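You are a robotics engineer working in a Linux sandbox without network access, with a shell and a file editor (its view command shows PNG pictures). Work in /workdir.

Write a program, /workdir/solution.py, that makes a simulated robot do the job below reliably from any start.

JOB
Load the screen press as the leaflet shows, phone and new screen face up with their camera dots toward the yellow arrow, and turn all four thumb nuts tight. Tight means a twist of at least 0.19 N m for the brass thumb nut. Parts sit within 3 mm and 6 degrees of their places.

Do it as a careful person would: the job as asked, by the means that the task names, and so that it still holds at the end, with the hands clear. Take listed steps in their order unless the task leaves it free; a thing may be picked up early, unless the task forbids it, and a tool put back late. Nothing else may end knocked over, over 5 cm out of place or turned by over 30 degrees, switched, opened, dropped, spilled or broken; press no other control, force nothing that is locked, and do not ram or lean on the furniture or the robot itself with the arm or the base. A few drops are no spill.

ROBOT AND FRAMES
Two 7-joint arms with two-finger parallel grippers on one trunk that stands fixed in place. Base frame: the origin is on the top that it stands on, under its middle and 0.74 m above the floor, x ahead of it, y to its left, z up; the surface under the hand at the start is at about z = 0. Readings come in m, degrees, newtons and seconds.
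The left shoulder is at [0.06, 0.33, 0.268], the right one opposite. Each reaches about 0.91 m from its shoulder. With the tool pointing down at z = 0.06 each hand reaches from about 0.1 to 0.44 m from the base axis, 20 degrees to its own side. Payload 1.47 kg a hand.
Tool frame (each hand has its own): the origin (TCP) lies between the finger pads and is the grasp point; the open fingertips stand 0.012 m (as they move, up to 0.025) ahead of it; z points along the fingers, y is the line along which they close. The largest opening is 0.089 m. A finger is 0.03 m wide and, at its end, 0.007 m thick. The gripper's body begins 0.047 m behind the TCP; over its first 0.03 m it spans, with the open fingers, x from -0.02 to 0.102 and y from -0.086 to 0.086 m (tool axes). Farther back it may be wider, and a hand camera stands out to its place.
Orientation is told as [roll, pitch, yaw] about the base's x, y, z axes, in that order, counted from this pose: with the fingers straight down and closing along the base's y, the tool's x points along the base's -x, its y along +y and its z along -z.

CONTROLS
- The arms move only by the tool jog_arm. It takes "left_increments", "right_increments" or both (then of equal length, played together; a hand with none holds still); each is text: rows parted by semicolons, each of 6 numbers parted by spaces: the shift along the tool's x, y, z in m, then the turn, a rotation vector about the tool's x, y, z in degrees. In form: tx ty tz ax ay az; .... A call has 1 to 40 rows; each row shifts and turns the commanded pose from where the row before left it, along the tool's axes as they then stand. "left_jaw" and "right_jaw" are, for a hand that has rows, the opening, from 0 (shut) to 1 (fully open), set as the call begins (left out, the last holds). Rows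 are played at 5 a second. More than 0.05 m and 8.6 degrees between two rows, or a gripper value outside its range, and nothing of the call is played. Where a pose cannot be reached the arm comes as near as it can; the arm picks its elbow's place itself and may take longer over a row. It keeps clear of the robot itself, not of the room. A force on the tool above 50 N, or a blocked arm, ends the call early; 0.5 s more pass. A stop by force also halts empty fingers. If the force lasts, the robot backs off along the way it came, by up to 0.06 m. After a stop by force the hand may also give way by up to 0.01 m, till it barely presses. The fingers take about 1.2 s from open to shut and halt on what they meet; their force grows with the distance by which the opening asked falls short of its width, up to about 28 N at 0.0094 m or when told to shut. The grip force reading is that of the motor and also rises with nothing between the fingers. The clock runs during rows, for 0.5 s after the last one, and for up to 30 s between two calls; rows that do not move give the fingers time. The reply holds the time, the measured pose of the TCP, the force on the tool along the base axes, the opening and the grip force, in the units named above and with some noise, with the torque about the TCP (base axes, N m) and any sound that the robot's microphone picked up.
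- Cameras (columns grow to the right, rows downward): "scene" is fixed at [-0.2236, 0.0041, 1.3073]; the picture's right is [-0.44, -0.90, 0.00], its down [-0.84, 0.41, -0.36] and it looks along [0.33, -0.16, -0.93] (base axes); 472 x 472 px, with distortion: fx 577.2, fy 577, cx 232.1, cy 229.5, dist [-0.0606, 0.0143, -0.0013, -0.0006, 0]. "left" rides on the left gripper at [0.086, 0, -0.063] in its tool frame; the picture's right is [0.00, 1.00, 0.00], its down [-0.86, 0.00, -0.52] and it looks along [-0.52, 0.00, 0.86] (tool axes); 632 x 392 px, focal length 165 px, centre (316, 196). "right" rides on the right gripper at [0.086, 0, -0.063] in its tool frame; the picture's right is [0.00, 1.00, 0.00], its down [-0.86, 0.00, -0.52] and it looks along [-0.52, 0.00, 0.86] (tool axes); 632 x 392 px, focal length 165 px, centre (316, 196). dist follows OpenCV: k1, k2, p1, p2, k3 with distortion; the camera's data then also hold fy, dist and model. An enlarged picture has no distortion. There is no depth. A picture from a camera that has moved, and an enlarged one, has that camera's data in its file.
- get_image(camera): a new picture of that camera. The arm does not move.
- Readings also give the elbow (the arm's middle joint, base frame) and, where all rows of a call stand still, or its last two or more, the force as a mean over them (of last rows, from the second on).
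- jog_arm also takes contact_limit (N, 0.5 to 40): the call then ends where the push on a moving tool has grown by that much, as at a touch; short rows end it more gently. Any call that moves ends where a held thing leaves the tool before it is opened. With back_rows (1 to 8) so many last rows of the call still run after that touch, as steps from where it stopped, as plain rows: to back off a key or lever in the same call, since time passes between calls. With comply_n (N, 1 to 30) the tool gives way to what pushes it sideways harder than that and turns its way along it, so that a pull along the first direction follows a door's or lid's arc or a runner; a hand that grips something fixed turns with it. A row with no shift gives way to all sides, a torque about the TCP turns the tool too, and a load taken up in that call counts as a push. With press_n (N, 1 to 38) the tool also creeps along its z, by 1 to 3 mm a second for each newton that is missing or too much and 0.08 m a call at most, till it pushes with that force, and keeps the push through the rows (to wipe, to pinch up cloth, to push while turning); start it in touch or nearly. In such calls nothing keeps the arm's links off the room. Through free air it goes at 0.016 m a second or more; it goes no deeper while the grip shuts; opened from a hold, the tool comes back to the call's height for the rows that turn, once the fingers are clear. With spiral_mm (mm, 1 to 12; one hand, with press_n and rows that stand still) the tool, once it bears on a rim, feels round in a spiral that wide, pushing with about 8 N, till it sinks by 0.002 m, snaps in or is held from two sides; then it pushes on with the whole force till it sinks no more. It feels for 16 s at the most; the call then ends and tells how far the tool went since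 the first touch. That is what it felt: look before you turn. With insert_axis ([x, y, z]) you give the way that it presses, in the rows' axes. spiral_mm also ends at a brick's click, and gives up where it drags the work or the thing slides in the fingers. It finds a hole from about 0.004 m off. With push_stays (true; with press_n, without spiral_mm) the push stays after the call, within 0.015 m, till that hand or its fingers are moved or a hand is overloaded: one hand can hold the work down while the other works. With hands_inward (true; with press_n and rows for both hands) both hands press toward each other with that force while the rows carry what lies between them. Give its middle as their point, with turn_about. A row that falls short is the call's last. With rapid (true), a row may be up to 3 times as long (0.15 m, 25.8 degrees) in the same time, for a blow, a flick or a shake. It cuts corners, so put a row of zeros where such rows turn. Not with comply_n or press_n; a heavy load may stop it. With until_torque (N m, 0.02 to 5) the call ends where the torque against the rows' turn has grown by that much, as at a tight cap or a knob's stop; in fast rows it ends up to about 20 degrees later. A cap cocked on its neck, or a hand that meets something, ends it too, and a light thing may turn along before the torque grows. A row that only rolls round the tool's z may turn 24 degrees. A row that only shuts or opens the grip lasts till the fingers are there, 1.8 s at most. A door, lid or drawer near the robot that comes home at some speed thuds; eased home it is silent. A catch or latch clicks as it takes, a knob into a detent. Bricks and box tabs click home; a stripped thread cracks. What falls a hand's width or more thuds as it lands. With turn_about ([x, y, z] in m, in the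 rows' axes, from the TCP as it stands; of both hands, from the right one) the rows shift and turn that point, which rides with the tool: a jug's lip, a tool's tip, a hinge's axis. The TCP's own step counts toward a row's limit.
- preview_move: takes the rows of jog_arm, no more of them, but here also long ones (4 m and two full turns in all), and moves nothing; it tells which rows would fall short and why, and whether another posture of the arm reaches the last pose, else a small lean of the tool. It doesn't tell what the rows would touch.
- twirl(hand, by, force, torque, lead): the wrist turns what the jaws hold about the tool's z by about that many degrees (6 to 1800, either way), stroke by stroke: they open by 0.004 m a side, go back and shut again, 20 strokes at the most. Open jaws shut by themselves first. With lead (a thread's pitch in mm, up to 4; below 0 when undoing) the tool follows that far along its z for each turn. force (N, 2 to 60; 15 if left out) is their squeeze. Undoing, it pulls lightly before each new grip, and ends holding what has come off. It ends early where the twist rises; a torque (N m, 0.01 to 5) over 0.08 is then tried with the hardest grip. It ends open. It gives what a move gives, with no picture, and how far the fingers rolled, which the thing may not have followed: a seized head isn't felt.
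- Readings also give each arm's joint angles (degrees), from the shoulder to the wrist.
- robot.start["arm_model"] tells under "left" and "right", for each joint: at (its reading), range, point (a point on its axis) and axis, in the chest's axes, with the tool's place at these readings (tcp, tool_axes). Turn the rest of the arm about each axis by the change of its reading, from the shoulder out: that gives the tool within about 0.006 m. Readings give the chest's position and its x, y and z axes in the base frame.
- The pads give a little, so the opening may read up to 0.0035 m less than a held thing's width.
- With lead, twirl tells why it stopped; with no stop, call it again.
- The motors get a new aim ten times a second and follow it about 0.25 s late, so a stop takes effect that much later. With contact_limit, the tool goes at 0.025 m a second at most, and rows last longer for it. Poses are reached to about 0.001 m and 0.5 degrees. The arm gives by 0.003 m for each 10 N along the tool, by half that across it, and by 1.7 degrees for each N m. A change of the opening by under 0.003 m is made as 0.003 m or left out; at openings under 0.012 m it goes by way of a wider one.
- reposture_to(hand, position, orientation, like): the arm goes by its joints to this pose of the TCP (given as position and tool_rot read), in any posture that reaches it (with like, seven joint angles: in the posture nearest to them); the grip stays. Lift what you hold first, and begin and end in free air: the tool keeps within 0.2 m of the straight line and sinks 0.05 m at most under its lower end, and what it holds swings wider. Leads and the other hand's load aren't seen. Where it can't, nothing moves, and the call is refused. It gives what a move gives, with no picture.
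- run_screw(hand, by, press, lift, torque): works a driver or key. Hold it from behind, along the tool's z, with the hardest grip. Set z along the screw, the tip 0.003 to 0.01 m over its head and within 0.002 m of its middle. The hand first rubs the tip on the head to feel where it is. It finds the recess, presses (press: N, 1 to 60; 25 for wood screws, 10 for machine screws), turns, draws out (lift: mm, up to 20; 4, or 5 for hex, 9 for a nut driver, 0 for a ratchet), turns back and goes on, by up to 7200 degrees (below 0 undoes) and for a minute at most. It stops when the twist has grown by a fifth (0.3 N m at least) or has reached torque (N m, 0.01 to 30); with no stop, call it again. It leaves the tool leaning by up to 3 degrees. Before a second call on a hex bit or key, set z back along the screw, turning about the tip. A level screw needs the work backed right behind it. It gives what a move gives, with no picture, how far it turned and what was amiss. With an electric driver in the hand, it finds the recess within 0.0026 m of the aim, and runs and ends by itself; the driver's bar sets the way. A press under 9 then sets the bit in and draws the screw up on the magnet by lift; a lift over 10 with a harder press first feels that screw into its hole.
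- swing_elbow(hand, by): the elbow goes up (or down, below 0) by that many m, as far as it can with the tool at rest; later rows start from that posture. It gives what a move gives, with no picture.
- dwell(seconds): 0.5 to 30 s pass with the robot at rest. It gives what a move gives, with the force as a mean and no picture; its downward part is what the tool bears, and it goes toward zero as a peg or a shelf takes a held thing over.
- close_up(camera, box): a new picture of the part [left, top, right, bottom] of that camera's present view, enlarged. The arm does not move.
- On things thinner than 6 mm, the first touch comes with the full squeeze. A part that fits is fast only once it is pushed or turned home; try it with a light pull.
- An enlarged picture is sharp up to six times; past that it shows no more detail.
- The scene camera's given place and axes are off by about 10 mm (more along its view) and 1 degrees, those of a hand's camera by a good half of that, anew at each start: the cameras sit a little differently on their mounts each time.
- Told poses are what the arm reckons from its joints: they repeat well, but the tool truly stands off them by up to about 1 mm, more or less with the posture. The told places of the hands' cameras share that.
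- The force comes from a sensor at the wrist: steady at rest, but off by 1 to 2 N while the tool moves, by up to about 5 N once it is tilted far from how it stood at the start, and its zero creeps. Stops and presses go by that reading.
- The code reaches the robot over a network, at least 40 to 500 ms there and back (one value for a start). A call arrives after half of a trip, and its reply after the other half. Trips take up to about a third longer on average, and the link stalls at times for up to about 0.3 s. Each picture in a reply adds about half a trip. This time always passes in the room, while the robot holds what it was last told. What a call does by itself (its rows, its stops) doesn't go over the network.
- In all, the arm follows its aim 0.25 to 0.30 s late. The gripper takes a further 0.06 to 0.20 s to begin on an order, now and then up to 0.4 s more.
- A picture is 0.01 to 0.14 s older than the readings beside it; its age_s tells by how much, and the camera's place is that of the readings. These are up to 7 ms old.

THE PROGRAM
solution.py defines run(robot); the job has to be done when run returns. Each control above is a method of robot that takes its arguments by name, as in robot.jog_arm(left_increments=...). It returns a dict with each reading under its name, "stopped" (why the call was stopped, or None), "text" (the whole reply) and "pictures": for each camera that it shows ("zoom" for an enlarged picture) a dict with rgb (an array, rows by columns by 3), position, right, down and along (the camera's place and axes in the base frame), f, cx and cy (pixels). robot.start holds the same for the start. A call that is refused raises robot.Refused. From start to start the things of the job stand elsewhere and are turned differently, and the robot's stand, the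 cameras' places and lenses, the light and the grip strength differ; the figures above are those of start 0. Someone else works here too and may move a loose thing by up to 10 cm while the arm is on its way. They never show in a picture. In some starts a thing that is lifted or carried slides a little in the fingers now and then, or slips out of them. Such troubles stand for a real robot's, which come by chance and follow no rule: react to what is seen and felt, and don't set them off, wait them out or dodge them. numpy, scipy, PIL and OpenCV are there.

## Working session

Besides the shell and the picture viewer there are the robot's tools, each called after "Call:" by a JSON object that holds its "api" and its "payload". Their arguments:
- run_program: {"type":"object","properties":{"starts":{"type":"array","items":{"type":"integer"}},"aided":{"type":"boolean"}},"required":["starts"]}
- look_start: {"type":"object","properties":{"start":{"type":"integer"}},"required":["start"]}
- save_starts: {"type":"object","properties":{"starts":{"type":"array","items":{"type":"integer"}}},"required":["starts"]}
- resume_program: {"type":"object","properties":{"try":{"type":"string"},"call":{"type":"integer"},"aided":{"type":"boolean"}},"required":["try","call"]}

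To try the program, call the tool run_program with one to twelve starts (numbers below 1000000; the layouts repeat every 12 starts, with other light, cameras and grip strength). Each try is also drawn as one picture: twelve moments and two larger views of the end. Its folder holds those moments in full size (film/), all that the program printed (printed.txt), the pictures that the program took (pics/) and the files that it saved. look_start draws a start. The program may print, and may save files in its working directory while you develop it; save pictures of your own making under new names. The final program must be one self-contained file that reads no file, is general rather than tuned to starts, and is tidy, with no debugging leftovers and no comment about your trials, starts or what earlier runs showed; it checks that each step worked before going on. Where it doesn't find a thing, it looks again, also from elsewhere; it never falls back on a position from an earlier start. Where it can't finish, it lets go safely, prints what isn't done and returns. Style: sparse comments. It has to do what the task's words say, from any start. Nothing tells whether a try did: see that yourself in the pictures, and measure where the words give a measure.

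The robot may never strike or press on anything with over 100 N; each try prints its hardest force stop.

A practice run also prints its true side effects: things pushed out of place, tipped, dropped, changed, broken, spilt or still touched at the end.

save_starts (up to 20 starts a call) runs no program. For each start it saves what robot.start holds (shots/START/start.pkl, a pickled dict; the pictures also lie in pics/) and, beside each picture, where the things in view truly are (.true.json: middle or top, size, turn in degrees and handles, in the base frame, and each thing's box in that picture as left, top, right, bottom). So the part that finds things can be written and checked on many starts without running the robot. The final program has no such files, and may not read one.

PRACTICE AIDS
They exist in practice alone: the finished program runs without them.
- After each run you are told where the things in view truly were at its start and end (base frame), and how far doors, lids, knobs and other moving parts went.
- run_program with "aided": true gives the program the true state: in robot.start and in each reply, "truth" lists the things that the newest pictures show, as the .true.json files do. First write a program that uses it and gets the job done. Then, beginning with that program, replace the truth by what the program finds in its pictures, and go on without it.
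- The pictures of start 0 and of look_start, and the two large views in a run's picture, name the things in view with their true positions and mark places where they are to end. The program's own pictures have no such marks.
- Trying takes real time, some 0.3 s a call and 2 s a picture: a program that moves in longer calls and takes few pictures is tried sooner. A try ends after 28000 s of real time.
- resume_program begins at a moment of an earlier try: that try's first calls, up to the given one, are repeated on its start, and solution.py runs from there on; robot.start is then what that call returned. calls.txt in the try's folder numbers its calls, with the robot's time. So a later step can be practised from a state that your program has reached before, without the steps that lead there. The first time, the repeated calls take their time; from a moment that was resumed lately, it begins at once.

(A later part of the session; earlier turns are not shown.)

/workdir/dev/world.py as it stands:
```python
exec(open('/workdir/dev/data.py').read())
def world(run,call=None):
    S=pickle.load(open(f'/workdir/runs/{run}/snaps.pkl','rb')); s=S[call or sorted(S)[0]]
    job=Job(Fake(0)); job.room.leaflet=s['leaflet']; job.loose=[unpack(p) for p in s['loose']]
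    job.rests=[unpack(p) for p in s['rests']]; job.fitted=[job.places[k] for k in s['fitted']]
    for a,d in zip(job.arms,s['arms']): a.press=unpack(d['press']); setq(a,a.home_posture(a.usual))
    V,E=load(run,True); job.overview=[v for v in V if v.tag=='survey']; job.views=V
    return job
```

```bash
cd /workdir && sed -n 1,450p src/e_job.py
```

```text
# ---------------------------------------------------------------- grips

Approach = collections.namedtuple('Approach', 'arm p R opening q')
GRIP_HEIGHTS = {PEG: .015, SLEEVE: .014, NUT: .005}
SHIFTS = 0, .012, -.012, .024, -.024, .036, -.036
SMALL_LEANS, LARGE_LEANS = (5, -5, 9, -9), (0, 9, -9, 20, -20, 28, -30, -42, -55, -62)
FINGER, PAD_LENGTH = .03, .036
HAND_BOXES = np.array([[[0, 0, -.06], [.022, .052, .018]], [[0, 0, -.15], [.034, .052, .06]],
                       [[.085, 0, -.088], [.02, .018, .038]], [[-.03, 0, -.1], [.025, .015, .02]]])


def lowest_point(pose, opening):
    return (pose.p + finger_points(opening) @ pose.R.T)[:, 2].min()


def span(held):
    """The width of a part between the fingers."""
    return np.ptp(held.at(held.kind.hull)[:, 1])


def bites(held, least=.0022):
    """Whether the pads reach far enough over the flanks of a part between them, or over its faces."""
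    kind, P = held.kind, held.at(held.kind.flanks)
    depths = np.minimum(tip_depth(span(held)) - P[..., 2], FINGER / 2 - np.abs(P[..., 0])).max(1)
    if abs(held.R[1, 2]) > .8:
        return depths.max() + kind.round * kind.width / 4 > least
    return depths.min() > min(least, kind.height / 4) and tip_depth(span(held)) - P[..., 2].max(1).min() < PAD_LENGTH


def squared(held):
    """A part as the closing fingers line it up."""
    x, y, z = held.R.T
    if not held.kind.round:
        return Part(held.kind, held.p * [1, 0, 1], Rotation.align_vectors(x * [1, 0, 1], x)[0].as_matrix() @ held.R)
    if abs(z[1]) > .7:
        y, z = np.array([1, 0, 0]), np.array([0, np.sign(z[1]), 0])
    else:
        y, z = np.array([0, 1, 0]), unit(z * [1, 0, 1])
    return Part(held.kind, held.p * [1, 0, 1], np.array([np.cross(y, z), y, z], float).T)


def grip_pose(part, R, aim, corner, floor):
    """The pose that brings the closed fingertips, `corner` off their middle, to a point, or as near as the floor allows."""
    width = span(part.seen_from(Pose(aim, R)))
    p = aim - R @ [corner, 0, tip_depth(width)]
    return Pose(p + max(0, floor + .0007 - lowest_point(Pose(p, R), width)) * UP, R)


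def plain_grips(part, leans, floor):
    """Poses, each with a cost, for gripping a part that is more or less the right way up."""
    kind, axis = part.kind, heading(part.R[:, 0])
    height = GRIP_HEIGHTS.get(kind, min(.001, kind.height - .0037)) - kind.height / 2
    sides = range(0, 360, 15) if kind.round else (axis, axis + 180)
    shifts = SHIFTS if part.astray and not kind.round else (0,)
    roll = 0 if kind.round else math.degrees(math.asin(part.R[2, 1]))
    for side, lean, shift, share in itertools.product(sides, leans, shifts, (0, .5, 1) if abs(roll) > 3 else (0,)):
        slope = Rotation.align_vectors(turn(part.R[:, 0], -share * roll) @ part.R[:, 2], UP)[0].as_matrix()
        R = tool_axes(side, lean) if kind.round else slope @ tool_axes(side, lean)
        corner = .012 * np.clip(lean / 35, -1, 1) if abs(lean) > 10 else .007 * (kind is SLEEVE)
        aim = part.at([shift, 0, height]) + R[:, 2] * kind.width / 2 * abs(level(share * roll)[1])
        yield abs(lean) / 10 + abs(shift) * 80 + abs(share * roll) / 8, grip_pose(part, R, aim, corner, floor)


def pinches(part):
    """Grips from its upper edge across the thickness of a flat part that leans steeply."""
    kind, down = part.kind, -part.R[:, 1] * np.sign(part.R[2, 1])
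    for shift, x in itertools.product(SHIFTS, (part.R[:, 0], -part.R[:, 0])) if down[2] < -.47 and not kind.round else ():
        p = part.at([shift, 0, 0]) + (.012 - kind.width / 2 - tip_depth(kind.height)) * down
        yield abs(shift) * 80 + 10 * (1.3 + down[2]), Pose(p, np.array([x, np.cross(down, x), down]).T)


def low_grip(part, side, lean, ahead, depth):
    """A pose with the lowest point of the fingertips `ahead` of a part's middle and up to `depth` under it."""
    aim = part.p + ahead * level(side) - depth * UP
    return grip_pose(part, tool_axes(side, lean), aim, FINGER / 2 * np.sign(lean), part.foot)


def righting_grips(part):
    """Slanting grips by which a toppled part can be given a quarter turn toward standing, and be set down so."""
    turns = range(0, 360, 15) if part.R[2, 2] < -.7 else (0,) if part.kind in (PEG, NUT) else (0, 180)
    for rising, lean in itertools.product(heading(part.R[:, 2]) + np.array(turns), (35, -55)):
        end = ((part.at(part.kind.hull) - part.p) @ level(rising)).min()
        aheads = end + FINGER * math.cos(math.radians(lean)) + np.arange(.001, -.009, -.001)
        poses = (low_grip(part, rising + 180 * (lean < 0), lean, ahead * np.sign(lean), .02) for ahead in aheads)
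        yield from ((0, pose) for pose in itertools.islice((pose for pose in poses if bites(part.seen_from(pose))), 1))


def lifting_grips(part):
    """Grips, across it or from end to end, by which a toppled part can be taken out of a tight spot."""
    turns = range(0, 360, 30 if part.R[2, 2] < -.7 else 90)
    for angle, lean, ahead in itertools.product(turns, (0, 15, -15, 30, -30), (0, .006, -.006, .012, -.012, .019, -.019)):
        yield abs(lean) / 15 + abs(ahead) * 100 + (angle % 180 > 0), low_grip(part, heading(part.R[:, 2]) + angle, lean, ahead, .006)


def edge_first(target, held):
    """The pose of a flat part, rolled onto one edge as far as that keeps the tool upright which holds it aslant."""
    roll = min(range(-32, 33, 4), key=lambda roll: (turn([1, 0, 0], roll) @ held.R.T)[2, 2])
    return Part(held.kind, target.p + abs(level(roll)[1]) * held.kind.width / 2 * UP, target.R @ turn([1, 0, 0], roll))


def way_up(p, R):
    """The direction from which open fingers slide past a part: the steepest one, unless the robot's base is in the way."""
    return -R[:, 2] if trunk_distance(p + .025 * UP) < .02 else unit(UP - R[:, 1] * R[2, 1])


def above(p, R, by=.025):
    return p + by * way_up(p, R)


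def hover_over(p, R):
    """Where the tool waits for a pose: a little above it, and from there back along the fingers."""
    near = above(p, R)
    return near + R[:, 2] * (max(HOVER, p[2] + .055) - near[2]) / R[2, 2]


def finger_room(pose, opening, parts):
    """The least distance between a hand and some parts."""
    parts = [part for part in parts if np.linalg.norm(part.p - pose.p) < .25]
    P = pose.p + np.r_[finger_points(opening), body_points(opening)] @ pose.R.T
    gaps = [part.distance(P).min() for part in parts]
    for part in parts:
        if part.kind.round and part.top > .02:
            gaps.append(box_distance((part.at(part.kind.hull[::4]) - pose.p)[:, None] @ pose.R, *HAND_BOXES.swapaxes(0, 1)).min())
    return min(gaps, default=1.)


def zoom_for(kind, near):
    return (3.6 if near else 2.4) if kind.round else (1.2 if near else 1.7)


class Hand(Arm):
    """An arm with its camera, its own measure of the press, and the part that it holds, in the tool's frame."""

    def __init__(self, robot, name, room):
        super().__init__(robot, name, room)
        self.eye = Eye(self)
        self.usual, self.unusual = (PLAIN, FOLDED) if name == 'left' else (FOLDED, PLAIN)
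        self.press = self.marks = self.held = self.first_sight = None

    def hold(self, part):
        self.held = part
        self.load = np.empty((0, 3)) if part is None else part.at(part.kind.hull[::3])

    def approach(self, pose, opening, wrists):
        """The way down to a pose; or None."""
        p, R = pose
        q = self.posture([Pose(at, R) for at in (hover_over(p, R), above(p, R), p)], wrists, opening)
        return None if q is None else Approach(self, p, R, opening, q)

    def effort(self, pose):
        """A cost for rolling far, and for coming near the end of the last joint."""
        joint = wrap(self.last_joint(self.polar(pose)))
        return abs(joint - self.q[6]) / 200 + max(0, abs(joint) - 90) / 50

    def second_sight(self, at, zoom):
        """A view with the hand rolled aside, if there is room for that."""
        start, toward = self.polar(self.pose), np.copysign(1, self.q[6]) * SENSE[self.name]
        for roll in toward * np.array([80, -80, 50, -50]):
            stops = [start, start + [0, 0, 0, roll, 0, 0]]
            gaps = self.gaps(stops)
            if gaps.min() > min(.006, gaps[0] - .001) and self.can_follow(*self.path(stops, 3)):
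                self.roll(-roll)
                return [self.eye.look(at, zoom)]
        return []

    def sight_held(self):
        """The held part as the camera shows it now, in the tool's frame."""
        kind = self.held.kind
        view = self.eye.look(self.held.within(self).p, zoom_for(kind, True))
        guess = self.held.within(view.tool)
        seen = max((fit(Part(kind, guess.p - sag * UP, guess.R), [view], reach, (.004, .0008, .004, 0, .04, .01), self.R)
                    for reach, sag in ((.003, 0), (.003, .003), (.003, .006), (.009, 0))), key=lambda part: part.match)
        held = seen.seen_from(view.tool)
        held.match = seen.match
        log('   held', ((held.p - self.held.p) * 1e3).round(1), Rotation.from_matrix(held.R @ self.held.R.T).as_rotvec(degrees=True).round(1), round(held.match, 2), self.opening)  #DEV
        KEPT[-1]['held'] = (self.held.kind.name, self.held.p, self.held.R)  #DEV
        return held

    def grips_still(self):
        self.rest()
        return self.opening > self.jaw + .0022

    def allow_for(self, before, now, least):
        """Shift the held part along its length by the difference of two sights, if that is large and clear."""
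        shift = (now.p - before.p) @ self.held.R[:, 0]
        if now.match < .58 or abs(shift) < least:
            return False
        log('SLID', (shift * 1e3).round(1), least)  #DEV
        self.hold(Part(now.kind, self.held.at([shift, 0, 0]), self.held.R))
        self.first_sight = now
        return True

    def has_slid(self):
        if self.held.kind.round:
            return False
        clear = self.first_sight.match > .55
        return self.allow_for(self.first_sight if clear else self.held, self.sight_held(), .002 if clear else .004)

    def feel_down(self, p, R, force=3, step=.03):
        """Go toward a pose; tells whether something was met on the way."""
        return bool(self.move(p, R, step, contact_limit=force, rest=0))

    def rise(self):
        """Leave the parts below by the way of the approach, first drawing a load away from what overhangs it."""
        if self.p[2] > HOVER - .005:
            return
        p, R = above(*self.pose, .007), self.R
        if self.held and not self.held.kind.round:
            def room(shift):
                path = np.linspace(p + shift, hover_over(p + shift, R), 12)
                return min(self.distance(path[:, None] + self.load @ R.T).min(), .008)

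            shift = max((d * level(heading(R[:, 0])) for d in (0, .01, -.01, .02, -.02, .03, -.03)), key=room)
            if shift.any():
                self.move(p, R)
                self.move(p + shift, R, contact_limit=5)
        near, top = above(self.p, R), hover_over(self.p, R)
        places = [above(self.p, R, .008), *np.linspace(near, top, int(np.linalg.norm(top - near) / .03) + 2)]
        if self.follow(places, [R] * len(places))['stopped']:
            raise Trouble(self.reply['stopped'])

    def release(self, opening):
        self.grip(opening)
        self.hold(None)
        self.rise()


# ---------------------------------------------------------------- the job

def places():
    """Where the parts belong, in the frame of the press and in the order of the leaflet."""
    yield from (Part(PEG, hole + (PEG.height / 2 - .01) * UP) for hole in HOLES)
    top = 0
    for kind in SHEETS:
        yield Part(kind, (top + kind.height / 2) * UP)
        top += kind.height
    yield from (Part(SLEEVE, stud + SLEEVE.height / 2 * UP) for stud in STUDS)
    yield from (Part(BAR, [x, 0, top + BAR.height / 2], turn(UP, 90)) for x in STUDS[:2, 0])
    yield from (Part(NUT, stud + (top + BAR.height + NUT.height / 2) * UP) for stud in STUDS)
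    yield Part(TOKEN, PIN + TOKEN.height / 2 * UP)


def supports(rest):
    """The two ribs that a flat part is laid out on, and the piece of tray under them."""
    apart, x = .03 if rest.kind is BAR else .042, rest.R[:, 0]
    middle = rest.p * [1, 1, 0]
    ribs = [Part(RIB, middle + s * apart * x + RISER * UP, rest.R @ turn(UP, 90)) for s in (-1, 1)]
    return ribs + [Part(BOARD, middle + TRAY * UP, rest.R)] * (rest.kind is not BAR)


Clue = collections.namedtuple('Clue', 'kind p reach tries')
CLOSE, WIDE = .07, .16
OUTLOOKS = {'left': [(.28, -.08), (.28, .14), (.13, .12)],
            'right': [(.36, -.54), (.19, -.52), (.28, -.27), (.13, -.16)]}
GUIDE_TOPS = {PEG: BED, TOKEN: BED + .012, SLEEVE: STUD_TOP, BAR: STUD_TOP, NUT: STUD_TOP}
TWIST, THREAD, SLIDE = .27, .006, .007


class Job:
    def __init__(self, robot):
        self.robot, self.room, self.random = robot, Room(), np.random.default_rng()
        self.left, self.right = self.arms = [Hand(robot, name, self.room) for name in SHOULDER]
        self.left.other, self.right.other = self.right, self.left
        self.places, self.fitted = list(places()), []
        self.overview, self.rests = [], []
        self.loose, self.clues, self.dismissed = [], [], []
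        self.blocked, self.missed = [], []
        self.last_seen, self.searches, self.in_doubt = {}, collections.Counter(), False

    @property
    def todo(self):
        return [place for place in self.places if place not in self.fitted]

    def lacks(self, kind):
        """How many parts of a kind are still to be found."""
        return sum(place.kind is kind for place in self.todo) - sum(part.kind is kind for part in self.loose)

    def hands_for(self, p):
        return sorted(self.arms, key=lambda arm: np.linalg.norm(p - SHOULDER[arm.name]) + .05 * (arm is self.right))

    def fixtures(self, arm):
        return [arm.press] + [part.within(arm.press) for part in [Part(STUD, stud) for stud in STUDS] + self.fitted]

    def obstacles(self, arm):
        return self.loose + self.fixtures(arm) + [part for rest in self.rests for part in supports(rest)]

    def landing(self, arm, place):
        """Where a part comes to rest when it is put in its place; a nut stops on the end of its thread."""
        target = place.within(arm.press)
        target.p[2] += THREAD * (place.kind is NUT)
        return target

    # -------- looking round

    def survey(self):
        first = [View(self.robot.start['pictures'][arm.name], arm.eye) for arm in self.arms]
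        self.room.leaflet = find_leaflet(first)
        for arm in self.arms:
            TAG[0] = 'survey'  #DEV
            views = [view for x, y in OUTLOOKS[arm.name] for view in self.look_from(arm, [x, y, .2], 0)]
            balance(arm.eye, views)
            self.overview += views
            self.measure_press(arm)
        for view in first + self.overview:
            view.correct()
        self.room.leaflet = find_leaflet(first)
        self.loose = recognise(self.overview, self.room, KINDS, self.fixtures(self.left))
        self.rests = [standing(part.kind, part.p, heading(part.R[:, 0])) for part in self.loose if not part.kind.round]
        log('survey', {kind.name: self.lacks(kind) for kind in KINDS if self.lacks(kind)})  #DEV

    def look_from(self, arm, p, side, at=None, zoom=1.6):
        pose = Pose(np.array(p, float), tool_axes(side))
        q = arm.posture([pose], arm.usual)
        if q is not None:
            arm.other.park()
            with contextlib.suppress(Unreachable):
                arm.travel(pose, q)
                return [arm.eye.look(at, zoom)]
        return []

    def measure_press(self, arm):
        found = [pair[0] for pair in map(find_press, self.overview) if pair]
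        press = arm.other.press or max(found, key=lambda part: part.match, default=None)
        if press is None:
            raise Trouble('the press is not to be seen')
        views, first = [], round((heading(arm.R[:, 0]) + SENSE[arm.name] * arm.q[6]) / 45)
        TAG[0] = 'press'  #DEV
        for count, k in enumerate(range(first - 4, first + 4)):
            aside = .04 * level(135 * k + 45)
            for shift in aside, -aside, .05 * level(-60 * SENSE[arm.name]):
                if len(views) <= count:
                    views += self.look_from(arm, press.p + shift + (.105 + .04 * (k % 2)) * UP, 45 * k, press.p, 1.8)
        arm.press = calibrate(arm.eye, views)
        arm.marks = Marks(arm.press, views)

    def press_stands(self, arm):
        """Whether one of the marks on the press is seen where it should be."""
        camera = arm.p + arm.R @ arm.eye.place
        TAG[0] = 'mark'  #DEV
        for mark in sorted((0, 1), key=lambda mark: np.linalg.norm(arm.marks.middle(arm.press, mark) - camera)):
            if arm.marks.confirm(arm.eye.look(arm.marks.middle(arm.press, mark), 2.8), arm.press, mark):
                return True
        return False

    def find_press_again(self, arm):
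        """Look at the press from several sides, and follow it if it has moved."""
        old = guess = arm.press
        TAG[0] = 'again'  #DEV
        for sides in (0, 180), (30, 150, 210, -30), (0, 180, 90, -90):
            views = [view for side in heading(guess.R[:, 0]) + np.array(sides)
                     for view in self.look_from(arm, guess.p + .15 * UP, side, guess.p + .06 * level(side), 1.7)]
            new = arm.marks.locate(views, guess) if views else Part(PRESS, guess.p, guess.R)
            log('PRESS', new.p, round(heading(new.R[:, 0]), 1), round(new.match, 2), len(views))  #DEV
            if new.match > .7:
                if np.abs(new.at(STUDS) - old.at(STUDS)).max() > .0012:
                    for hand in self.arms:
                        hand.press = hand.press.seen_from(old).within(new)
                return
            guess = new if new.match > .4 else guess
        raise Trouble('the press cannot be made out')

    def look_round(self, arm, p, side, height, offsets, zoom=1.6):
        """A view of a point from about one side, with the hand at the first of some offsets that it can take."""
        for angle, offset in itertools.product(side + np.array([0, 35, -35]), offsets):
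            view = self.look_from(arm, np.r_[p[:2], height] + offset * level(angle), angle, p, zoom)
            if view:
                return view
        return []

    def look_about(self, p, *stance):
        """Views of a point from three sides, by the nearer hand and, if that gets too few, by the other."""
        views = []
        for arm in self.hands_for(p):
            if len(views) < 2:
                sides = heading(p - SHOULDER[arm.name]) + self.random.uniform(-15, 15) + np.array([60, 180, 300])
                views += [view for side in sides for view in self.look_round(arm, p, side, *stance)]
        return views

    def is_new(self, part):
        """Whether a find is none of the known parts, and lies where a part can lie."""
        known = self.loose + self.dismissed + self.fixtures(self.left)
        return (min(self.room.distance(part.p), trunk_distance(part.p * [1, 1, 0])) > -.003
                and all(old.distance(part.p) > (.002 if old.kind is part.kind else -.001)
                        for old in known if old.kind is not STUD))

    def follow_up(self, clue):
        """Look where a part may be: a wide look gives closer clues, a close one gives the part."""
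        kind, wide = clue.kind, clue.reach > CLOSE
        TAG[0] = ('search ' if wide else 'over ') + kind.name  #DEV
        if wide:
            views = self.look_about(clue.p * [1, 1, 0], .18, (-.06, -.01, -.11, .04))
        else:
            views = self.look_about(clue.p, max(.13, clue.p[2] + .09), (0, -.04, .03, -.08), zoom_for(kind, False))
        found = find_fallen(views, kind, clue.p, clue.reach) if views else []
        log(TAG[0], clue.p.round(3), len(views), 'call', CALLS[0], [(part.p.round(4), part.R[:, 2].round(2), round(part.match, 2), self.is_new(part)) for part in found if part.match > .35])  #DEV
        self.clues = [other for other in self.clues if other is not clue]
        closer = []
        for part in found:
            if part.match < (.4 if wide else .5 if kind.round else .45) or not self.is_new(part):
                continue
            if wide and all(np.linalg.norm((part.p - other.p)[:2]) > .04 for other in closer):
                closer.append(Clue(kind, part.p, CLOSE, clue.tries))
            elif not wide and self.lacks(kind) > 0:
                part.tries = clue.tries
                self.loose.append(part)
        self.clues[:0] = closer

    def expect(self, kind, p, tries=0):
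        """Note that a part should lie at a point, or else somewhere round it."""
        self.last_seen[kind] = p
        self.clues[:0] = [Clue(kind, p, reach, tries) for reach in (CLOSE, WIDE)]

    def mislay(self, part, reason):
        """Stop trusting the pose of a part; returns the trouble to be raised."""
        self.loose.remove(part)
        self.expect(part.kind, part.p, part.tries)
        return Trouble(reason % part.kind.name)

    def search(self, kind):
        """Look for a missing part in the press, then all over the bench, beginning where one was last seen."""
        self.searches[kind] += 1
        if self.searches[kind] == 1:
            return self.audit()
        if self.searches[kind] == 3:
            self.dismissed = []
        if self.searches[kind] > 3:
            raise Hopeless('no %s is to be found where it can be gripped' % kind.name)
        start = self.last_seen.get(kind, HOME['right'])
        spots = [np.array([x, y, 0]) for x in (0, .19, .38) for y in np.arange(-.7, .5, .19)]
        spots.sort(key=lambda p: np.linalg.norm((p - start)[:2]))
        self.clues = [Clue(kind, p, WIDE, 0) for p in [start] + spots]

    # -------- planning

    def ranked(self, arm, options, wrists):
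        """The ways to those of some (cost, pose, opening) that an arm can take, the cheaper ones first."""
        for _, (p, R), opening in sorted(options, key=lambda option: option[0] + arm.effort(option[1])):
            if not any(way.arm is arm and np.linalg.norm(way.p - p) < .012 and angle_of(way.R.T @ R) < 6 for way in self.blocked):
                yield from filter(None, [arm.approach(Pose(p, R), opening, wrists)])

    def placings(self, arm, held, target, others, wrists):
        """The ways to bring a held part to a pose, those with most room for the fingers first."""
        kind, width, options = held.kind, span(held), []
        flips = (0, 180) if kind in (SLEEVE, TOKEN) or target.toppled else (0,)
        safe_fall = {PEG: .002, SLEEVE: .003}.get(target.upright and kind, .012)
        for angle, flip in itertools.product(range(0, 360, 10 if kind.round else 360 if kind.label else 180), flips):
            R = turn(UP, angle) @ target.R @ turn([0, 1, 0], flip) @ held.R.T
            fall = max(0, -lowest_point(Pose(target.p - R @ held.p, R), width))
```

```bash
cd /workdir && sed -n 451,890p src/e_job.py
```

```text
            if R[2, 2] < -.4 and fall < safe_fall:
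                pose = Pose(target.p - R @ held.p + fall * UP, R)
                gap = min(finger_room(pose, width + slack, others) for slack in (0, .005))
                if gap > .0008:
                    options.append((-min(gap, .007) * 1000, pose, width + .005))
        return self.ranked(arm, options, wrists)

    def seatings(self, arm, held, place, wrists=None):
        """The ways to bring a held part to its place without a change of posture."""
        others = [part for part in self.fixtures(arm)[1:] if place.kind.round or part.kind.round]
        if abs(held.R[2, 2]) > .97 and abs(held.R[1, 2]) < .09:
            yield from self.placings(arm, held, self.landing(arm, place), others, wrists or arm.wrists_of(arm.q))

    def grips(self, arm, part, poses, wrists, least_gap):
        """The ways to grip a part by some (cost, pose). Poses like one that has missed come last."""
        others = [other for other in self.obstacles(arm) if other is not part and other.top > part.foot + .0015
                  and (part.astray or other.kind is not BOARD)]
        options = []
        for cost, pose in poses:
            held = part.seen_from(pose)
            if bites(held):
                gap, slack = max((min(finger_room(pose, span(held) + slack, others), slack / 2), slack)
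                                 for slack in (.013, .008, .005)[:2 + part.astray])
                misses = sum((way.R[:, 1] @ pose.R[:, 1]) ** 4 * max(0, 1 - np.linalg.norm(way.p - pose.p) / .03) for way in self.missed)
                if gap > least_gap:
                    options.append((cost - gap * 1000 + 7 * misses, pose, span(held) + slack))
        return self.ranked(arm, options, wrists)

    def floor_under(self, part):
        """How low the fingertips may go beside a part."""
        layers = [other.top for other in self.loose + self.fixtures(self.left)
                  if other.kind in (PRESS, *SHEETS) and other.top < part.foot + .0015 and other.covers(part)]
        return max([TRAY * (part.foot > TRAY / 2)] + layers)

    def grip_plans(self, part, place):
        """The ways to grip a part: first those by which it can go straight to its place, or can be stood up."""
        arms, floor = self.hands_for(part.p), self.floor_under(part)
        choices = [(arm, arm.usual) for arm in arms] + [(arm, arm.unusual) for arm in arms]
        if not part.toppled:
            for leans, (arm, wrists) in itertools.product([(0,), SMALL_LEANS], choices[:3]):
                for way in itertools.islice(self.grips(arm, part, plain_grips(part, leans, floor), wrists, .002), 8):
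                    if not place or any(self.seatings(arm, squared(part.seen_from(way)), place, wrists)):
                        yield way
        elif not any(np.linalg.norm((way.p - part.p)[:2]) < .05 for way in self.missed):
            for arm, wrists in choices:
                yield from self.grips(arm, part, righting_grips(part), wrists, .002)
        poses = [*(lifting_grips(part) if part.toppled else plain_grips(part, LARGE_LEANS, floor)), *pinches(part)]
        for arm, wrists in choices:
            yield from self.grips(arm, part, poses, wrists, -.002 if part.astray or part.tries > 2 else .002)

    def reach(self, ways, what):
        """Go above the first of some ways that the robot can take."""
        for way in itertools.islice(ways, 40):
            arm = way.arm
            arm.other.park()
            if arm.held is None and abs(arm.jaw - way.opening) > .002:
                arm.grip(way.opening)
            try:
                arm.travel(Pose(hover_over(way.p, way.R), way.R), way.q, [above(way.p, way.R), way.p])
                return way
            except Unreachable:
                self.blocked.append(way)
        raise Unreachable('there is no way to ' + what)

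    # -------- picking up

    def examine(self, arm, part):
        """Bring the pose of a part up to date by a look from two sides; returns the views."""
        kind = part.kind
        TAG[0] = 'hover ' + kind.name  #DEV
        views = [arm.eye.look(part.p, zoom_for(kind, False))] + arm.second_sight(part.p, zoom_for(kind, False))
        found = [new for new in recognise(views, self.room, [kind], self.fixtures(arm)) if new.covers(part)]
        seen = best_of(found) if found else refine(part, views, .005)
        log('  seen', arm.name, seen.p.round(4), ((seen.p - part.p) * 1e3).round(1), round(seen.match, 2), len(views), len(found))  #DEV
        if seen.match < .55 or not looks_right(views[0], seen) and not found:
            raise self.mislay(part, 'the %s is not where it was')
        part.p, part.R, part.match = seen.p, seen.R, seen.match
        return views

    def aim_closely(self, way, part, views):
        """Take a last look at a part from just above; returns the way to grip it, corrected by that."""
        arm, kind = way.arm, part.kind
        arm.go(np.r_[way.p[:2], part.top + .035], way.R)
        TAG[0] = 'near ' + kind.name  #DEV
        view = arm.eye.look(part.p, zoom_for(kind, True))
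        check = fit(part, [view], .004, (.01, .01, .0005, 0, 0, .2))
        seen = fit(part, views + [view], .002, (.003, .003, .0005, 0, 0, .1))
        log('  near', arm.polar(arm.pose)[3:].round(), ((check.p - part.p) * 1e3).round(1), round(check.match, 2), ((seen.p - part.p) * 1e3).round(1), round(seen.match, 2), arm.q.round())  #DEV
        if check.match < .45 or np.linalg.norm((check.p - part.p)[:2]) > .003:
            raise self.mislay(part, 'the %s has moved')
        spin = np.eye(3) if kind.round else seen.R @ part.R.T
        way = way._replace(p=seen.p + spin @ (way.p - part.p), R=spin @ way.R)
        part.p, part.R = seen.p, seen.R
        return way

    def pick(self, part, place):
        """Take a part up; returns the hand that holds it. One that lies astray has just been looked at from all sides."""
        kind, views = part.kind, []
        part.tries += 1
        log(kind.name, part.p.round(3), part.R[:, 2].round(2), round(part.match, 2), 'try', part.tries, 'call', CALLS[0])  #DEV
        for _ in range(4):
            way = self.reach(self.grip_plans(part, place), 'grip the ' + kind.name)
            arm = way.arm
            if part.astray or part.tries > 2:
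                arm.go(above(way.p, way.R), way.R)
                break
            if views and views[0].eye is arm.eye:
                way = self.aim_closely(way, part, views)
                break
            views = self.examine(arm, part)
        else:
            raise Trouble('neither hand gets at the %s' % kind.name)
        self.take(way, part)
        self.loose.remove(part)
        TAG[0] = 'gripped ' + kind.name  #DEV
        if not kind.round:
            arm.first_sight = arm.sight_held()
            arm.allow_for(arm.held, arm.first_sight, .004)
            self.in_doubt |= arm.press.covers(part) and bool(self.fitted)
        arm.rise()
        return arm

    def take(self, way, part):
        """Go down round a part, feeling for the ground where the fingertips come near it, and close the fingers."""
        arm, p, R = way[:3]
        held = part.seen_from(way)
        width = span(held)
        arm.settle(above(p, R, (arm.p - p) @ way_up(p, R)), R, .0004)
        growth = max(0, lowest_point(way, arm.opening) - lowest_point(way, width))
        probing = part.astray and lowest_point(way, width) < part.foot + .002
        if part.astray: log('  take', arm.name, arm.polar(arm.pose)[3:].round(), (held.p * 1e3).round(1), round(width, 4), round(arm.opening, 4), probing, arm.q.round())  #DEV
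        if arm.feel_down(above(p, R, -(growth + .004) * probing), R, 4, .002 if part.astray else .03):
            rise = (arm.p - p) @ way_up(p, R) + growth + .0004
            log('   touched', round(rise * 1e3, 1), ((arm.p - p) * 1e3).round(1), arm.force.round(1))  #DEV
            p = above(p, R, rise)
            held = part.seen_from(Pose(p, R)) if rise > .0015 else held
            if not bites(held, .0008):
                self.missed.append(way)
                raise self.mislay(part, 'the fingers meet something beside the %s')
        elif probing:
            p = p + (.0008, 0, -.0012)[part.tries % 3] * UP
        arm.settle(p, R)
        arm.grip(width - (.0065 if part.kind.height < .005 else .0095))
        if not -.004 < arm.opening - width < .0018 + .002 * part.tilted:
            log('   opening', arm.opening)  #DEV
            arm.grip(way.opening)
            self.missed.append(way)
            raise self.mislay(part, 'the fingers do not close on the %s')
        arm.hold(squared(held))

    # -------- setting down

    def free_spots(self, arm, radius):
        """Patches of bare bench some way apart, those on the arm's side of the press first."""
        spots = np.array([[x, y, 0] for x in np.arange(.18, .44, .02) for y in np.arange(-.66, .26, .02)])
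        gaps = [part.distance(spots) for part in self.loose + [arm.press]] + [self.room.leaflet_distance(spots) - .01]
        gaps += [np.linalg.norm(spots - base * [1, 1, 0], axis=1) - .16 for base in SHOULDER.values()]
        middle, used = .7 * HOME[arm.name] + .3 * arm.press.p, [way.p * [1, 1, 0] for way in self.missed]
        for spot in sorted(spots[np.min(gaps, 0) > radius + .01], key=lambda spot: np.linalg.norm(spot - middle)):
            if all(np.linalg.norm(spot - p) > .055 for p in used):
                patch = spot + np.r_[circle(radius * .4), circle(radius)]
                tones = [view.sample(view.pixel(patch)) for view in self.overview if view.sees(patch).all()]
                if any(np.linalg.norm(some[:, 1:], axis=1).max() < .18 for some in tones):
                    used.append(spot)
                    yield spot

    def set_downs(self, arm):
        """The ways to put the held part on a free rest of its size, to stand it on the bench, or else to lay it there."""
        held, kind, others = arm.held, arm.held.kind, self.obstacles(arm)
        rests = [standing(kind, rest.p, heading(rest.R[:, 0]) + angle) for rest in self.rests for angle in (0, 180)
                 if abs(rest.kind.width - kind.width) < .001 and not any(rest.covers(part) for part in self.loose)]
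        rests.sort(key=lambda rest: np.linalg.norm(rest.p - SHOULDER[arm.name]) + 2 * np.linalg.norm(rest.p - arm.press.p))
        spots = list(itertools.islice(self.free_spots(arm, max(.03, kind.length / 2 + .005)), 12))
        present = arm.wrists_of(arm.q)
        for tilt, choosy in ((0, False), (90, True), (90, False), (180, False))[:4 if kind.round else 1]:
            height = (kind.width if tilt == 90 else kind.height) / 2
            targets = rests + [Part(kind, spot + height * UP, turn(UP, angle) @ turn([0, 1, 0], tilt))
                               for spot in spots for angle in range(0, 360, 360 if kind.round else 90)]
            for wrists, target in itertools.product((present, PLAIN if present is FOLDED else FOLDED), targets):
                ways = self.placings(arm, held, target if kind.round else edge_first(target, held), others, wrists)
                yield from itertools.islice((way for way in ways if not choosy or self.can_right(held.within(way))), 3)

    def can_right(self, part):
        return any(any(self.grips(arm, part, righting_grips(part), arm.usual, .005)) for arm in self.arms)

    def set_aside(self, arm):
        """Put the held part down, to be gripped anew."""
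        kind = arm.held.kind
        way = self.reach(self.set_downs(arm), 'set the %s down' % kind.name)
        arm.go(above(way.p, way.R), way.R)
        if not arm.feel_down(above(way.p, way.R, .005), way.R, 3, .004):
            arm.feel_down(above(way.p, way.R, -.004), way.R, 2, .001)
        log('  aside', arm.name, arm.held.within(way).p.round(3), arm.held.within(way).R[:, 2].round(2), arm.polar(arm.pose)[3:].round(), ((arm.p - way.p) * 1e3).round(1), arm.force.round(1), 'call', CALLS[0])  #DEV
        self.expect(kind, arm.held.within(way).p)
        arm.release(way.opening + .003)

    def seat(self, arm, place):
        """Bring the held part home and let go of it."""
        kind = place.kind
        for attempt in range(3):
            way = self.reach(self.seatings(arm, arm.held, place), 'seat the ' + kind.name)
            TAG[0] = 'carried ' + kind.name  #DEV
            slid, moved = arm.has_slid(), not self.press_stands(arm)
            if moved:
                self.find_press_again(arm)
            if slid or moved:
                way = self.reach(self.seatings(arm, arm.held, place), 'seat the ' + kind.name)
            p, R = way.p + .0012 * bool(attempt) * level(180 * attempt + 45), way.R
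            entry = max(GUIDE_TOPS.get(kind, BED + .021) - arm.held.within(way).foot, 0) + SLIDE + .002
            arm.go(p + (entry + .003) * UP, R)
            arm.settle(p + entry * UP, R, .0004)
            if self.lower(arm, p, R):
                log('  seated', round(heading(R[:, 0])), arm.q.round())  #DEV
                return arm.release(way.opening)
            arm.rise()
        self.in_doubt = True
        raise Trouble('the %s does not go in' % kind.name)

    def lower(self, arm, p, R):
        """Lower a held part, feeling for its way in; tells whether it got home, given that it may have slid."""
        kind, aim = arm.held.kind, p - .004 * UP
        arm.rest()
        idle = arm.force
        for _ in range(4):
            met = arm.feel_down(aim, R)
            if not arm.grips_still():
                raise Trouble('the %s has slipped out' % kind.name)
            push = (arm.force - idle) * [1, 1, 0]
            log('   lower', met, ((arm.p - p) * 1e3).round(1), (arm.force - idle).round(1))  #DEV
            if met and kind not in SHEETS and arm.p[2] - p[2] > .0005:
                arm.jog([np.zeros(6)] * 2, press_n=8, spiral_mm=5, insert_axis=(-arm.R[2]).tolist())
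                log('   spiral', ((arm.p - p) * 1e3).round(1), arm.force.round(1), str(arm.reply['stopped'])[30:60])  #DEV
                break
            if arm.p[2] - p[2] < .003 or np.linalg.norm(push) < .6:
                break
            aim[:2] = arm.p[:2] + .0008 * unit(push)[:2]
            arm.move(np.r_[aim[:2], arm.p[2] + .001], R)
        return arm.p[2] - p[2] < SLIDE

    # -------- checking

    def sits(self, arm, target):
        """Whether the camera shows a part at a pose."""
        TAG[0] = 'check ' + target.kind.name  #DEV
        views = [arm.eye.look(target.p, zoom_for(target.kind, False))]
        return is_shown(target, views) or is_shown(target, views + arm.second_sight(target.p, zoom_for(target.kind, False)))

    def audit(self):
        """Look whether the pegs and the top layer are still in, and whether the next part has gone in by itself."""
        arm = min(self.arms, key=lambda arm: np.linalg.norm(arm.p - arm.press.p))
        self.find_press_again(arm)
        TAG[0] = 'audit'  #DEV
        views = [view for side in heading(arm.press.R[:, 0]) + np.array([180, 270, 0, 90])
                 for view in self.look_round(arm, arm.press.p, side, .13, (.05, .025, 0))]

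        def shown(place):
            target = self.landing(arm, place)
            return peg_shows(target, views) if place.kind is PEG else any(is_shown(target, [view]) for view in views)

        free = not any(place.kind is BAR for place in self.fitted)
        layers = [place for place in self.fitted if place.kind in SHEETS and free]
        out = [place for place in layers[-1:] if not shown(place)]
        pegs = [place for place in self.fitted if place.kind is PEG and not shown(place)]
        if pegs and free:
            self.loose += [place.within(arm.press) for place in layers if place not in out]
            out = layers
        out += pegs
        log('AUDIT', len(views), [(place.kind.name, place.p.round(3)) for place in out])  #DEV
        self.fitted, self.in_doubt = [place for place in self.fitted if place not in out], False
        self.clues += [Clue(place.kind, arm.press.p, WIDE, 0) for place in out]
        due = self.todo[0]
        if not out and self.lacks(due.kind) > 0 and shown(due):
            self.loose.append(self.landing(arm, due))

    # -------- tightening

    def turnings(self, nut):
        """The ways to put the fingers round a nut on its stud, those that leave room for long strokes first."""
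        for arm in sorted(self.arms, key=lambda arm: np.linalg.norm(arm.p - arm.press.p)):
            p = nut.within(arm.press).p + (.0055 - NUT.height / 2 + tip_depth(NUT.width)) * UP
            ways = [arm.approach(Pose(p, tool_axes(-side)), NUT.width + .011, arm.usual[:1]) for side in range(0, 360, 10)]
            strokes = []
            for k, way in enumerate(ways):
                ahead = [ways[(k + n) % 36] for n in range(22)]
                room = len(list(itertools.takewhile(lambda pair: all(pair) and abs(pair[0].q[6] - pair[1].q[6]) < 30,
                                                    zip(ahead, ahead[1:]))))
                if room > 8:
                    strokes.append((arm.effort(Pose(p, way.R)) - room, k))
            yield from (ways[k] for _, k in sorted(strokes)[:4])

    def tighten(self, nut):
        """Turn a nut down till its twist is reached; returns how far it has turned."""
        way = self.reach(self.turnings(nut), 'turn a thumb nut')
        if not self.press_stands(way.arm):
            self.find_press_again(way.arm)
            way = self.reach(self.turnings(nut), 'turn a thumb nut')
        arm, turned = way.arm, 0
        arm.go(way.p + .018 * UP, way.R)
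        if arm.feel_down(way.p, way.R, 4):
            raise Trouble('the fingers do not get round a thumb nut')
        for _ in range(8):
            arm.settle(way.p, way.R, .0004)
            reply = arm.read(self.robot.twirl(hand=arm.name, by=1080, force=15, torque=TWIST, lead=1.))
            log('   twirl', round(heading(way.R[:, 0])), ((arm.p - way.p) * 1e3).round(1), arm.q.round(), [line for line in reply['text'].split('\n') if line.startswith(('fingers', 'strokes', 'stopped'))], reply['t'], reply.get('fingers rolled'))  #DEV
            turned += sum(map(float, re.findall(r'fingers rolled: (\S+)', reply['text'])))
            arm.grip(way.opening)
            if 'torque asked' in reply['text']:
                arm.rise()
                if not self.sits(arm, nut.within(arm.press)):
                    raise Trouble('a thumb nut stops short of its bar')
                return turned
            if 'on nothing' in reply['text']:
                break
            arm.roll(30 - (heading(way.R[:, 0]) - heading(arm.R[:, 0]) + 30) % 360)
        raise Trouble('a thumb nut does not get tight')

    def tighten_all(self):
        """Go round the nuts till none gives any more, since tightening one may ease another."""
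        nuts, firm = [place for place in self.places if place.kind is NUT], 1
        for nut in nuts * 4:
            firm = firm + 1 if self.persist(self.tighten, nut) < 45 else 1
            if firm == len(nuts):
                return
        raise Hopeless('the thumb nuts do not stay tight')

    # -------- the course of the work

    def recover(self, trouble):
        """After a trouble, get both hands free and up, and note what has been dropped."""
        for arm in self.arms:
            if self.fitted and arm.p[2] < .1 and not isinstance(trouble, Unreachable):
                self.in_doubt |= arm.press.distance(arm.p * [1, 1, 0]) < .02
            if arm.held and not arm.grips_still():
                log('LOST', arm.held.kind.name, arm.p)  #DEV
                self.last_seen[arm.held.kind] = arm.p
                self.clues.insert(0, Clue(arm.held.kind, arm.p, WIDE, 0))
                arm.hold(None)
            arm.rise()
            if arm.held:
                self.set_aside(arm)

    def persist(self, step, *arguments):
        """Try a step till it has worked; returns its result."""
        trouble = None
        for _ in range(10):
            try:
                if trouble:
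                    self.recover(trouble)
                return step(*arguments)
            except (Trouble, self.robot.Refused) as error:
                log('TROUBLE', error)  #DEV
                trouble = error
        raise Hopeless(trouble)

    def fit_part(self, place):
        """Fetch a part and bring it to a place, or to where it can be gripped better."""
        parts = [part for part in self.loose if part.kind is place.kind]
        part = min(parts, key=lambda part: part.tries // 3 + (-.5 if part.astray else part.match < .62) + part.p[1] / 10)
        arm = self.pick(part, place)
        if not any(self.seatings(arm, arm.held, place)):
            return self.set_aside(arm)
        self.seat(arm, place)
        target = self.landing(arm, place)
        if self.sits(arm, target):
            return self.enter(place)
        self.in_doubt = True
        self.expect(place.kind, target.p)

    def enter(self, place):
        """Count a place as filled, a nut once it is tight."""
        if place.kind is NUT:
            self.persist(self.tighten, place)
            if sum(other.kind is NUT for other in self.todo) == 1:
                self.tighten_all()
        self.fitted.append(place)
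        self.blocked, self.missed, self.searches[place.kind] = [], [], 0

    def advance(self):
        """Do the one thing that is due next."""
        due, arm = self.todo[0], self.left
        self.dismissed += [part for part in self.loose if part.tries > 5]
        self.loose = [part for part in self.loose if part.tries <= 5]
        self.clues = [clue for clue in self.clues if self.lacks(clue.kind) > 0]
        home = [(part, place) for part, place in itertools.product(self.loose, self.todo)
                if part.kind is place.kind is due.kind and is_near(part, self.landing(arm, place))]
        on_press = [part for part in self.loose if arm.press.distance(part.p * [1, 1, 0]) < .001]
        strays = [part for part in on_press if part.kind is not due.kind]
        if self.clues:
            self.follow_up(self.clues[0])
        elif home:
            self.loose.remove(home[0][0])
            self.enter(home[0][1])
        elif strays:
            self.set_aside(self.pick(max(strays, key=lambda part: part.p[2]), None))
        elif self.in_doubt and not on_press:
            self.audit()
        elif not any(part.kind is due.kind for part in self.loose):
            self.search(due.kind)
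        else:
            self.fit_part(due)

    def work(self):
        if not restore(self):  #DEV
            self.persist(self.survey)  #DEDENT
        for _ in range(12 * len(self.places)):
            snapshot(self)  #DEV
            self.persist(self.advance)
            if not self.todo:
                return
        raise Hopeless('the work makes no headway')

    def stand_clear(self):
        """Put down what is still held, and take the hands away."""
        for arm in self.arms:
            with contextlib.suppress(Trouble, self.robot.Refused):
                if arm.held:
                    arm.rise()
                    self.set_aside(arm)
            with contextlib.suppress(Trouble, self.robot.Refused):
                if arm.held:
                    arm.feel_down(arm.p * [1, 1, 0], arm.R)
                    arm.release(arm.opening + .01)
                arm.rise()
                arm.park()


def run(robot):
    robot = Counted(robot)  #DEV
    job = Job(robot)
    try:
        job.work()
    except Hopeless as reason:
        left = collections.Counter(place.kind.name for place in job.todo)
        print('Stopped: %s. Not done: %s.' % (reason, ', '.join('%d x %s' % (n, name) for name, n in left.items())))
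    finally:  #DEV
        dump()  #DEV
    job.stand_clear()
```

```bash
cd /workdir && ls runs | tail -60 | tr '\n' ' '; echo; for r in 033 034 035 036 037; do echo == $r; cat runs/*$r*/log.txt 2>/dev/null | grep -E '^(DROP|GIVEN UP|LOST)' | sed -E 's/ \[.*//' | sort | uniq -c; done; cat dev/lg.py; cat dev/t47.py
```

```text
030_start36 030_start37 030_start38 030_start39 030_start40 030_start41 030_start42 030_start43 030_start44 030_start45 030_start46 030_start47 031_start1 032_start48 032_start49 033_start50 033_start51 033_start52 033_start53 033_start54 033_start55 033_start56 033_start57 033_start58 033_start59 033_start60 033_start61 034_start62 034_start63 034_start64 034_start65 034_start66 034_start67 034_start68 034_start69 035_start70 036_start71 036_start72 036_start73 036_start74 036_start75 036_start76 036_start77 036_start78 036_start79 036_start80 036_start81 036_start82 037_start83 037_start84 037_start85 037_start86 037_start87 037_start88 037_start89 037_start90 037_start91 037_start92 037_start93 037_start94 
== 033
      2 DROP bed mat
      1 DROP new screen
      1 DROP pressure plate
     16 DROP red peg
      2 LOST bed mat
      1 LOST new screen
      1 LOST pressure plate
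     16 LOST red peg
== 034
      4 DROP bed mat
     16 DROP cross bar
      5 DROP cushion pad
      8 DROP job token
      3 DROP new screen
      7 DROP phone
      8 DROP pressure plate
     31 DROP red peg
     27 DROP thumb nut
     22 DROP white sleeve
== 035
      1 DROP bed mat
      1 DROP phone
      1 DROP red peg
      1 GIVEN UP phone
      4 LOST bed mat
      1 LOST phone
      1 LOST red peg
== 036
      4 DROP bed mat
      3 DROP cross bar
      6 DROP cushion pad
      3 DROP job token
      4 DROP new screen
      5 DROP phone
      3 DROP pressure plate
     11 DROP red peg
      8 DROP thumb nut
      6 DROP white sleeve
      5 GIVEN UP bed mat
      1 GIVEN UP cushion pad
      3 GIVEN UP new screen
      3 GIVEN UP phone
      6 GIVEN UP red peg
      1 GIVEN UP thumb nut
      1 GIVEN UP white sleeve
      4 LOST bed mat
      3 LOST cross bar
      9 LOST cushion pad
      3 LOST job token
      5 LOST new screen
      5 LOST phone
      3 LOST pressure plate
     11 LOST red peg
      9 LOST thumb nut
      6 LOST white sleeve
== 037
      1 LOST cushion pad
      2 LOST pressure plate
      5 LOST thumb nut
      1 LOST white sleeve
import sys,re,glob
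f=glob.glob(f'/workdir/runs/*_start{sys.argv[1]}')[-1]+'/log.txt'
L=[l.rstrip() for l in open(f) if not l.startswith(('preview','refused','   mark','   held','  peg','   twirl','PRESS'))]
L=[re.sub(r' +',' ',re.sub(r'np\.(float64|True_|False_)(\(([^)]*)\))?',lambda m:m[3] or m[1][0],l).replace('array','')).replace('[ ','[').replace(' ]',']').replace('0.','.') for l in L]
pat,nth,n=sys.argv[2],int(sys.argv[3]),int(sys.argv[4]); w=int(sys.argv[5]) if len(sys.argv)>5 else 170
k0=[k for k,l in enumerate(L) if re.search(pat,l)][nth]
for k in range(k0,min(len(L),k0+n)): print(k,L[k][:w])
exec(open('/workdir/dev/world.py').read())
job=world('037_start88'); job.room.leaflet=None
@functools.lru_cache(None)
def feas(name,M,phi,tilt,cam):
    arm=getattr(job,name)   # tool points toward heading phi, tilt from vertical; cam 1 = camera up
    R=tool_axes(phi,-tilt) if cam==1 else tool_axes(phi+180,tilt)
    p=np.array(M)-.025*R[:,2]; best=None
    for sw in arm.usual:
        qs=[inverse(name,at,R,sw) for at in (p,p-.07*R[:,2])]
        if all(qs):
            q=np.array([q[0] for q in qs]); c=arm.clearance(q,.07).min(); m=np.minimum(q-LOW,HIGH-q)[:,[1,3,5,6]].min()
            s=min(c*1000/1.5,m)
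            if s>10 and (best is None or s>best[0]): best=(round(s),sw,q[0].round().astype(int).tolist())
    return best
for M in [(x,y,z) for x in (.26,.31) for y in (-.15,-.05) for z in (.2,)]:
    for name in ('right','left'):
        base=90 if name=='right' else -90
        print(M,name[0],' | '.join('%d: '%(d)+','.join('%s%d'%('ud'[cam<0],max([t for t in (45,55,65,75,90) if feas(name,M,base+d,t,cam)],default=0)) for cam in (1,-1)) for d in (-45,-30,-15,0,15,30,45)),flush=True)
```

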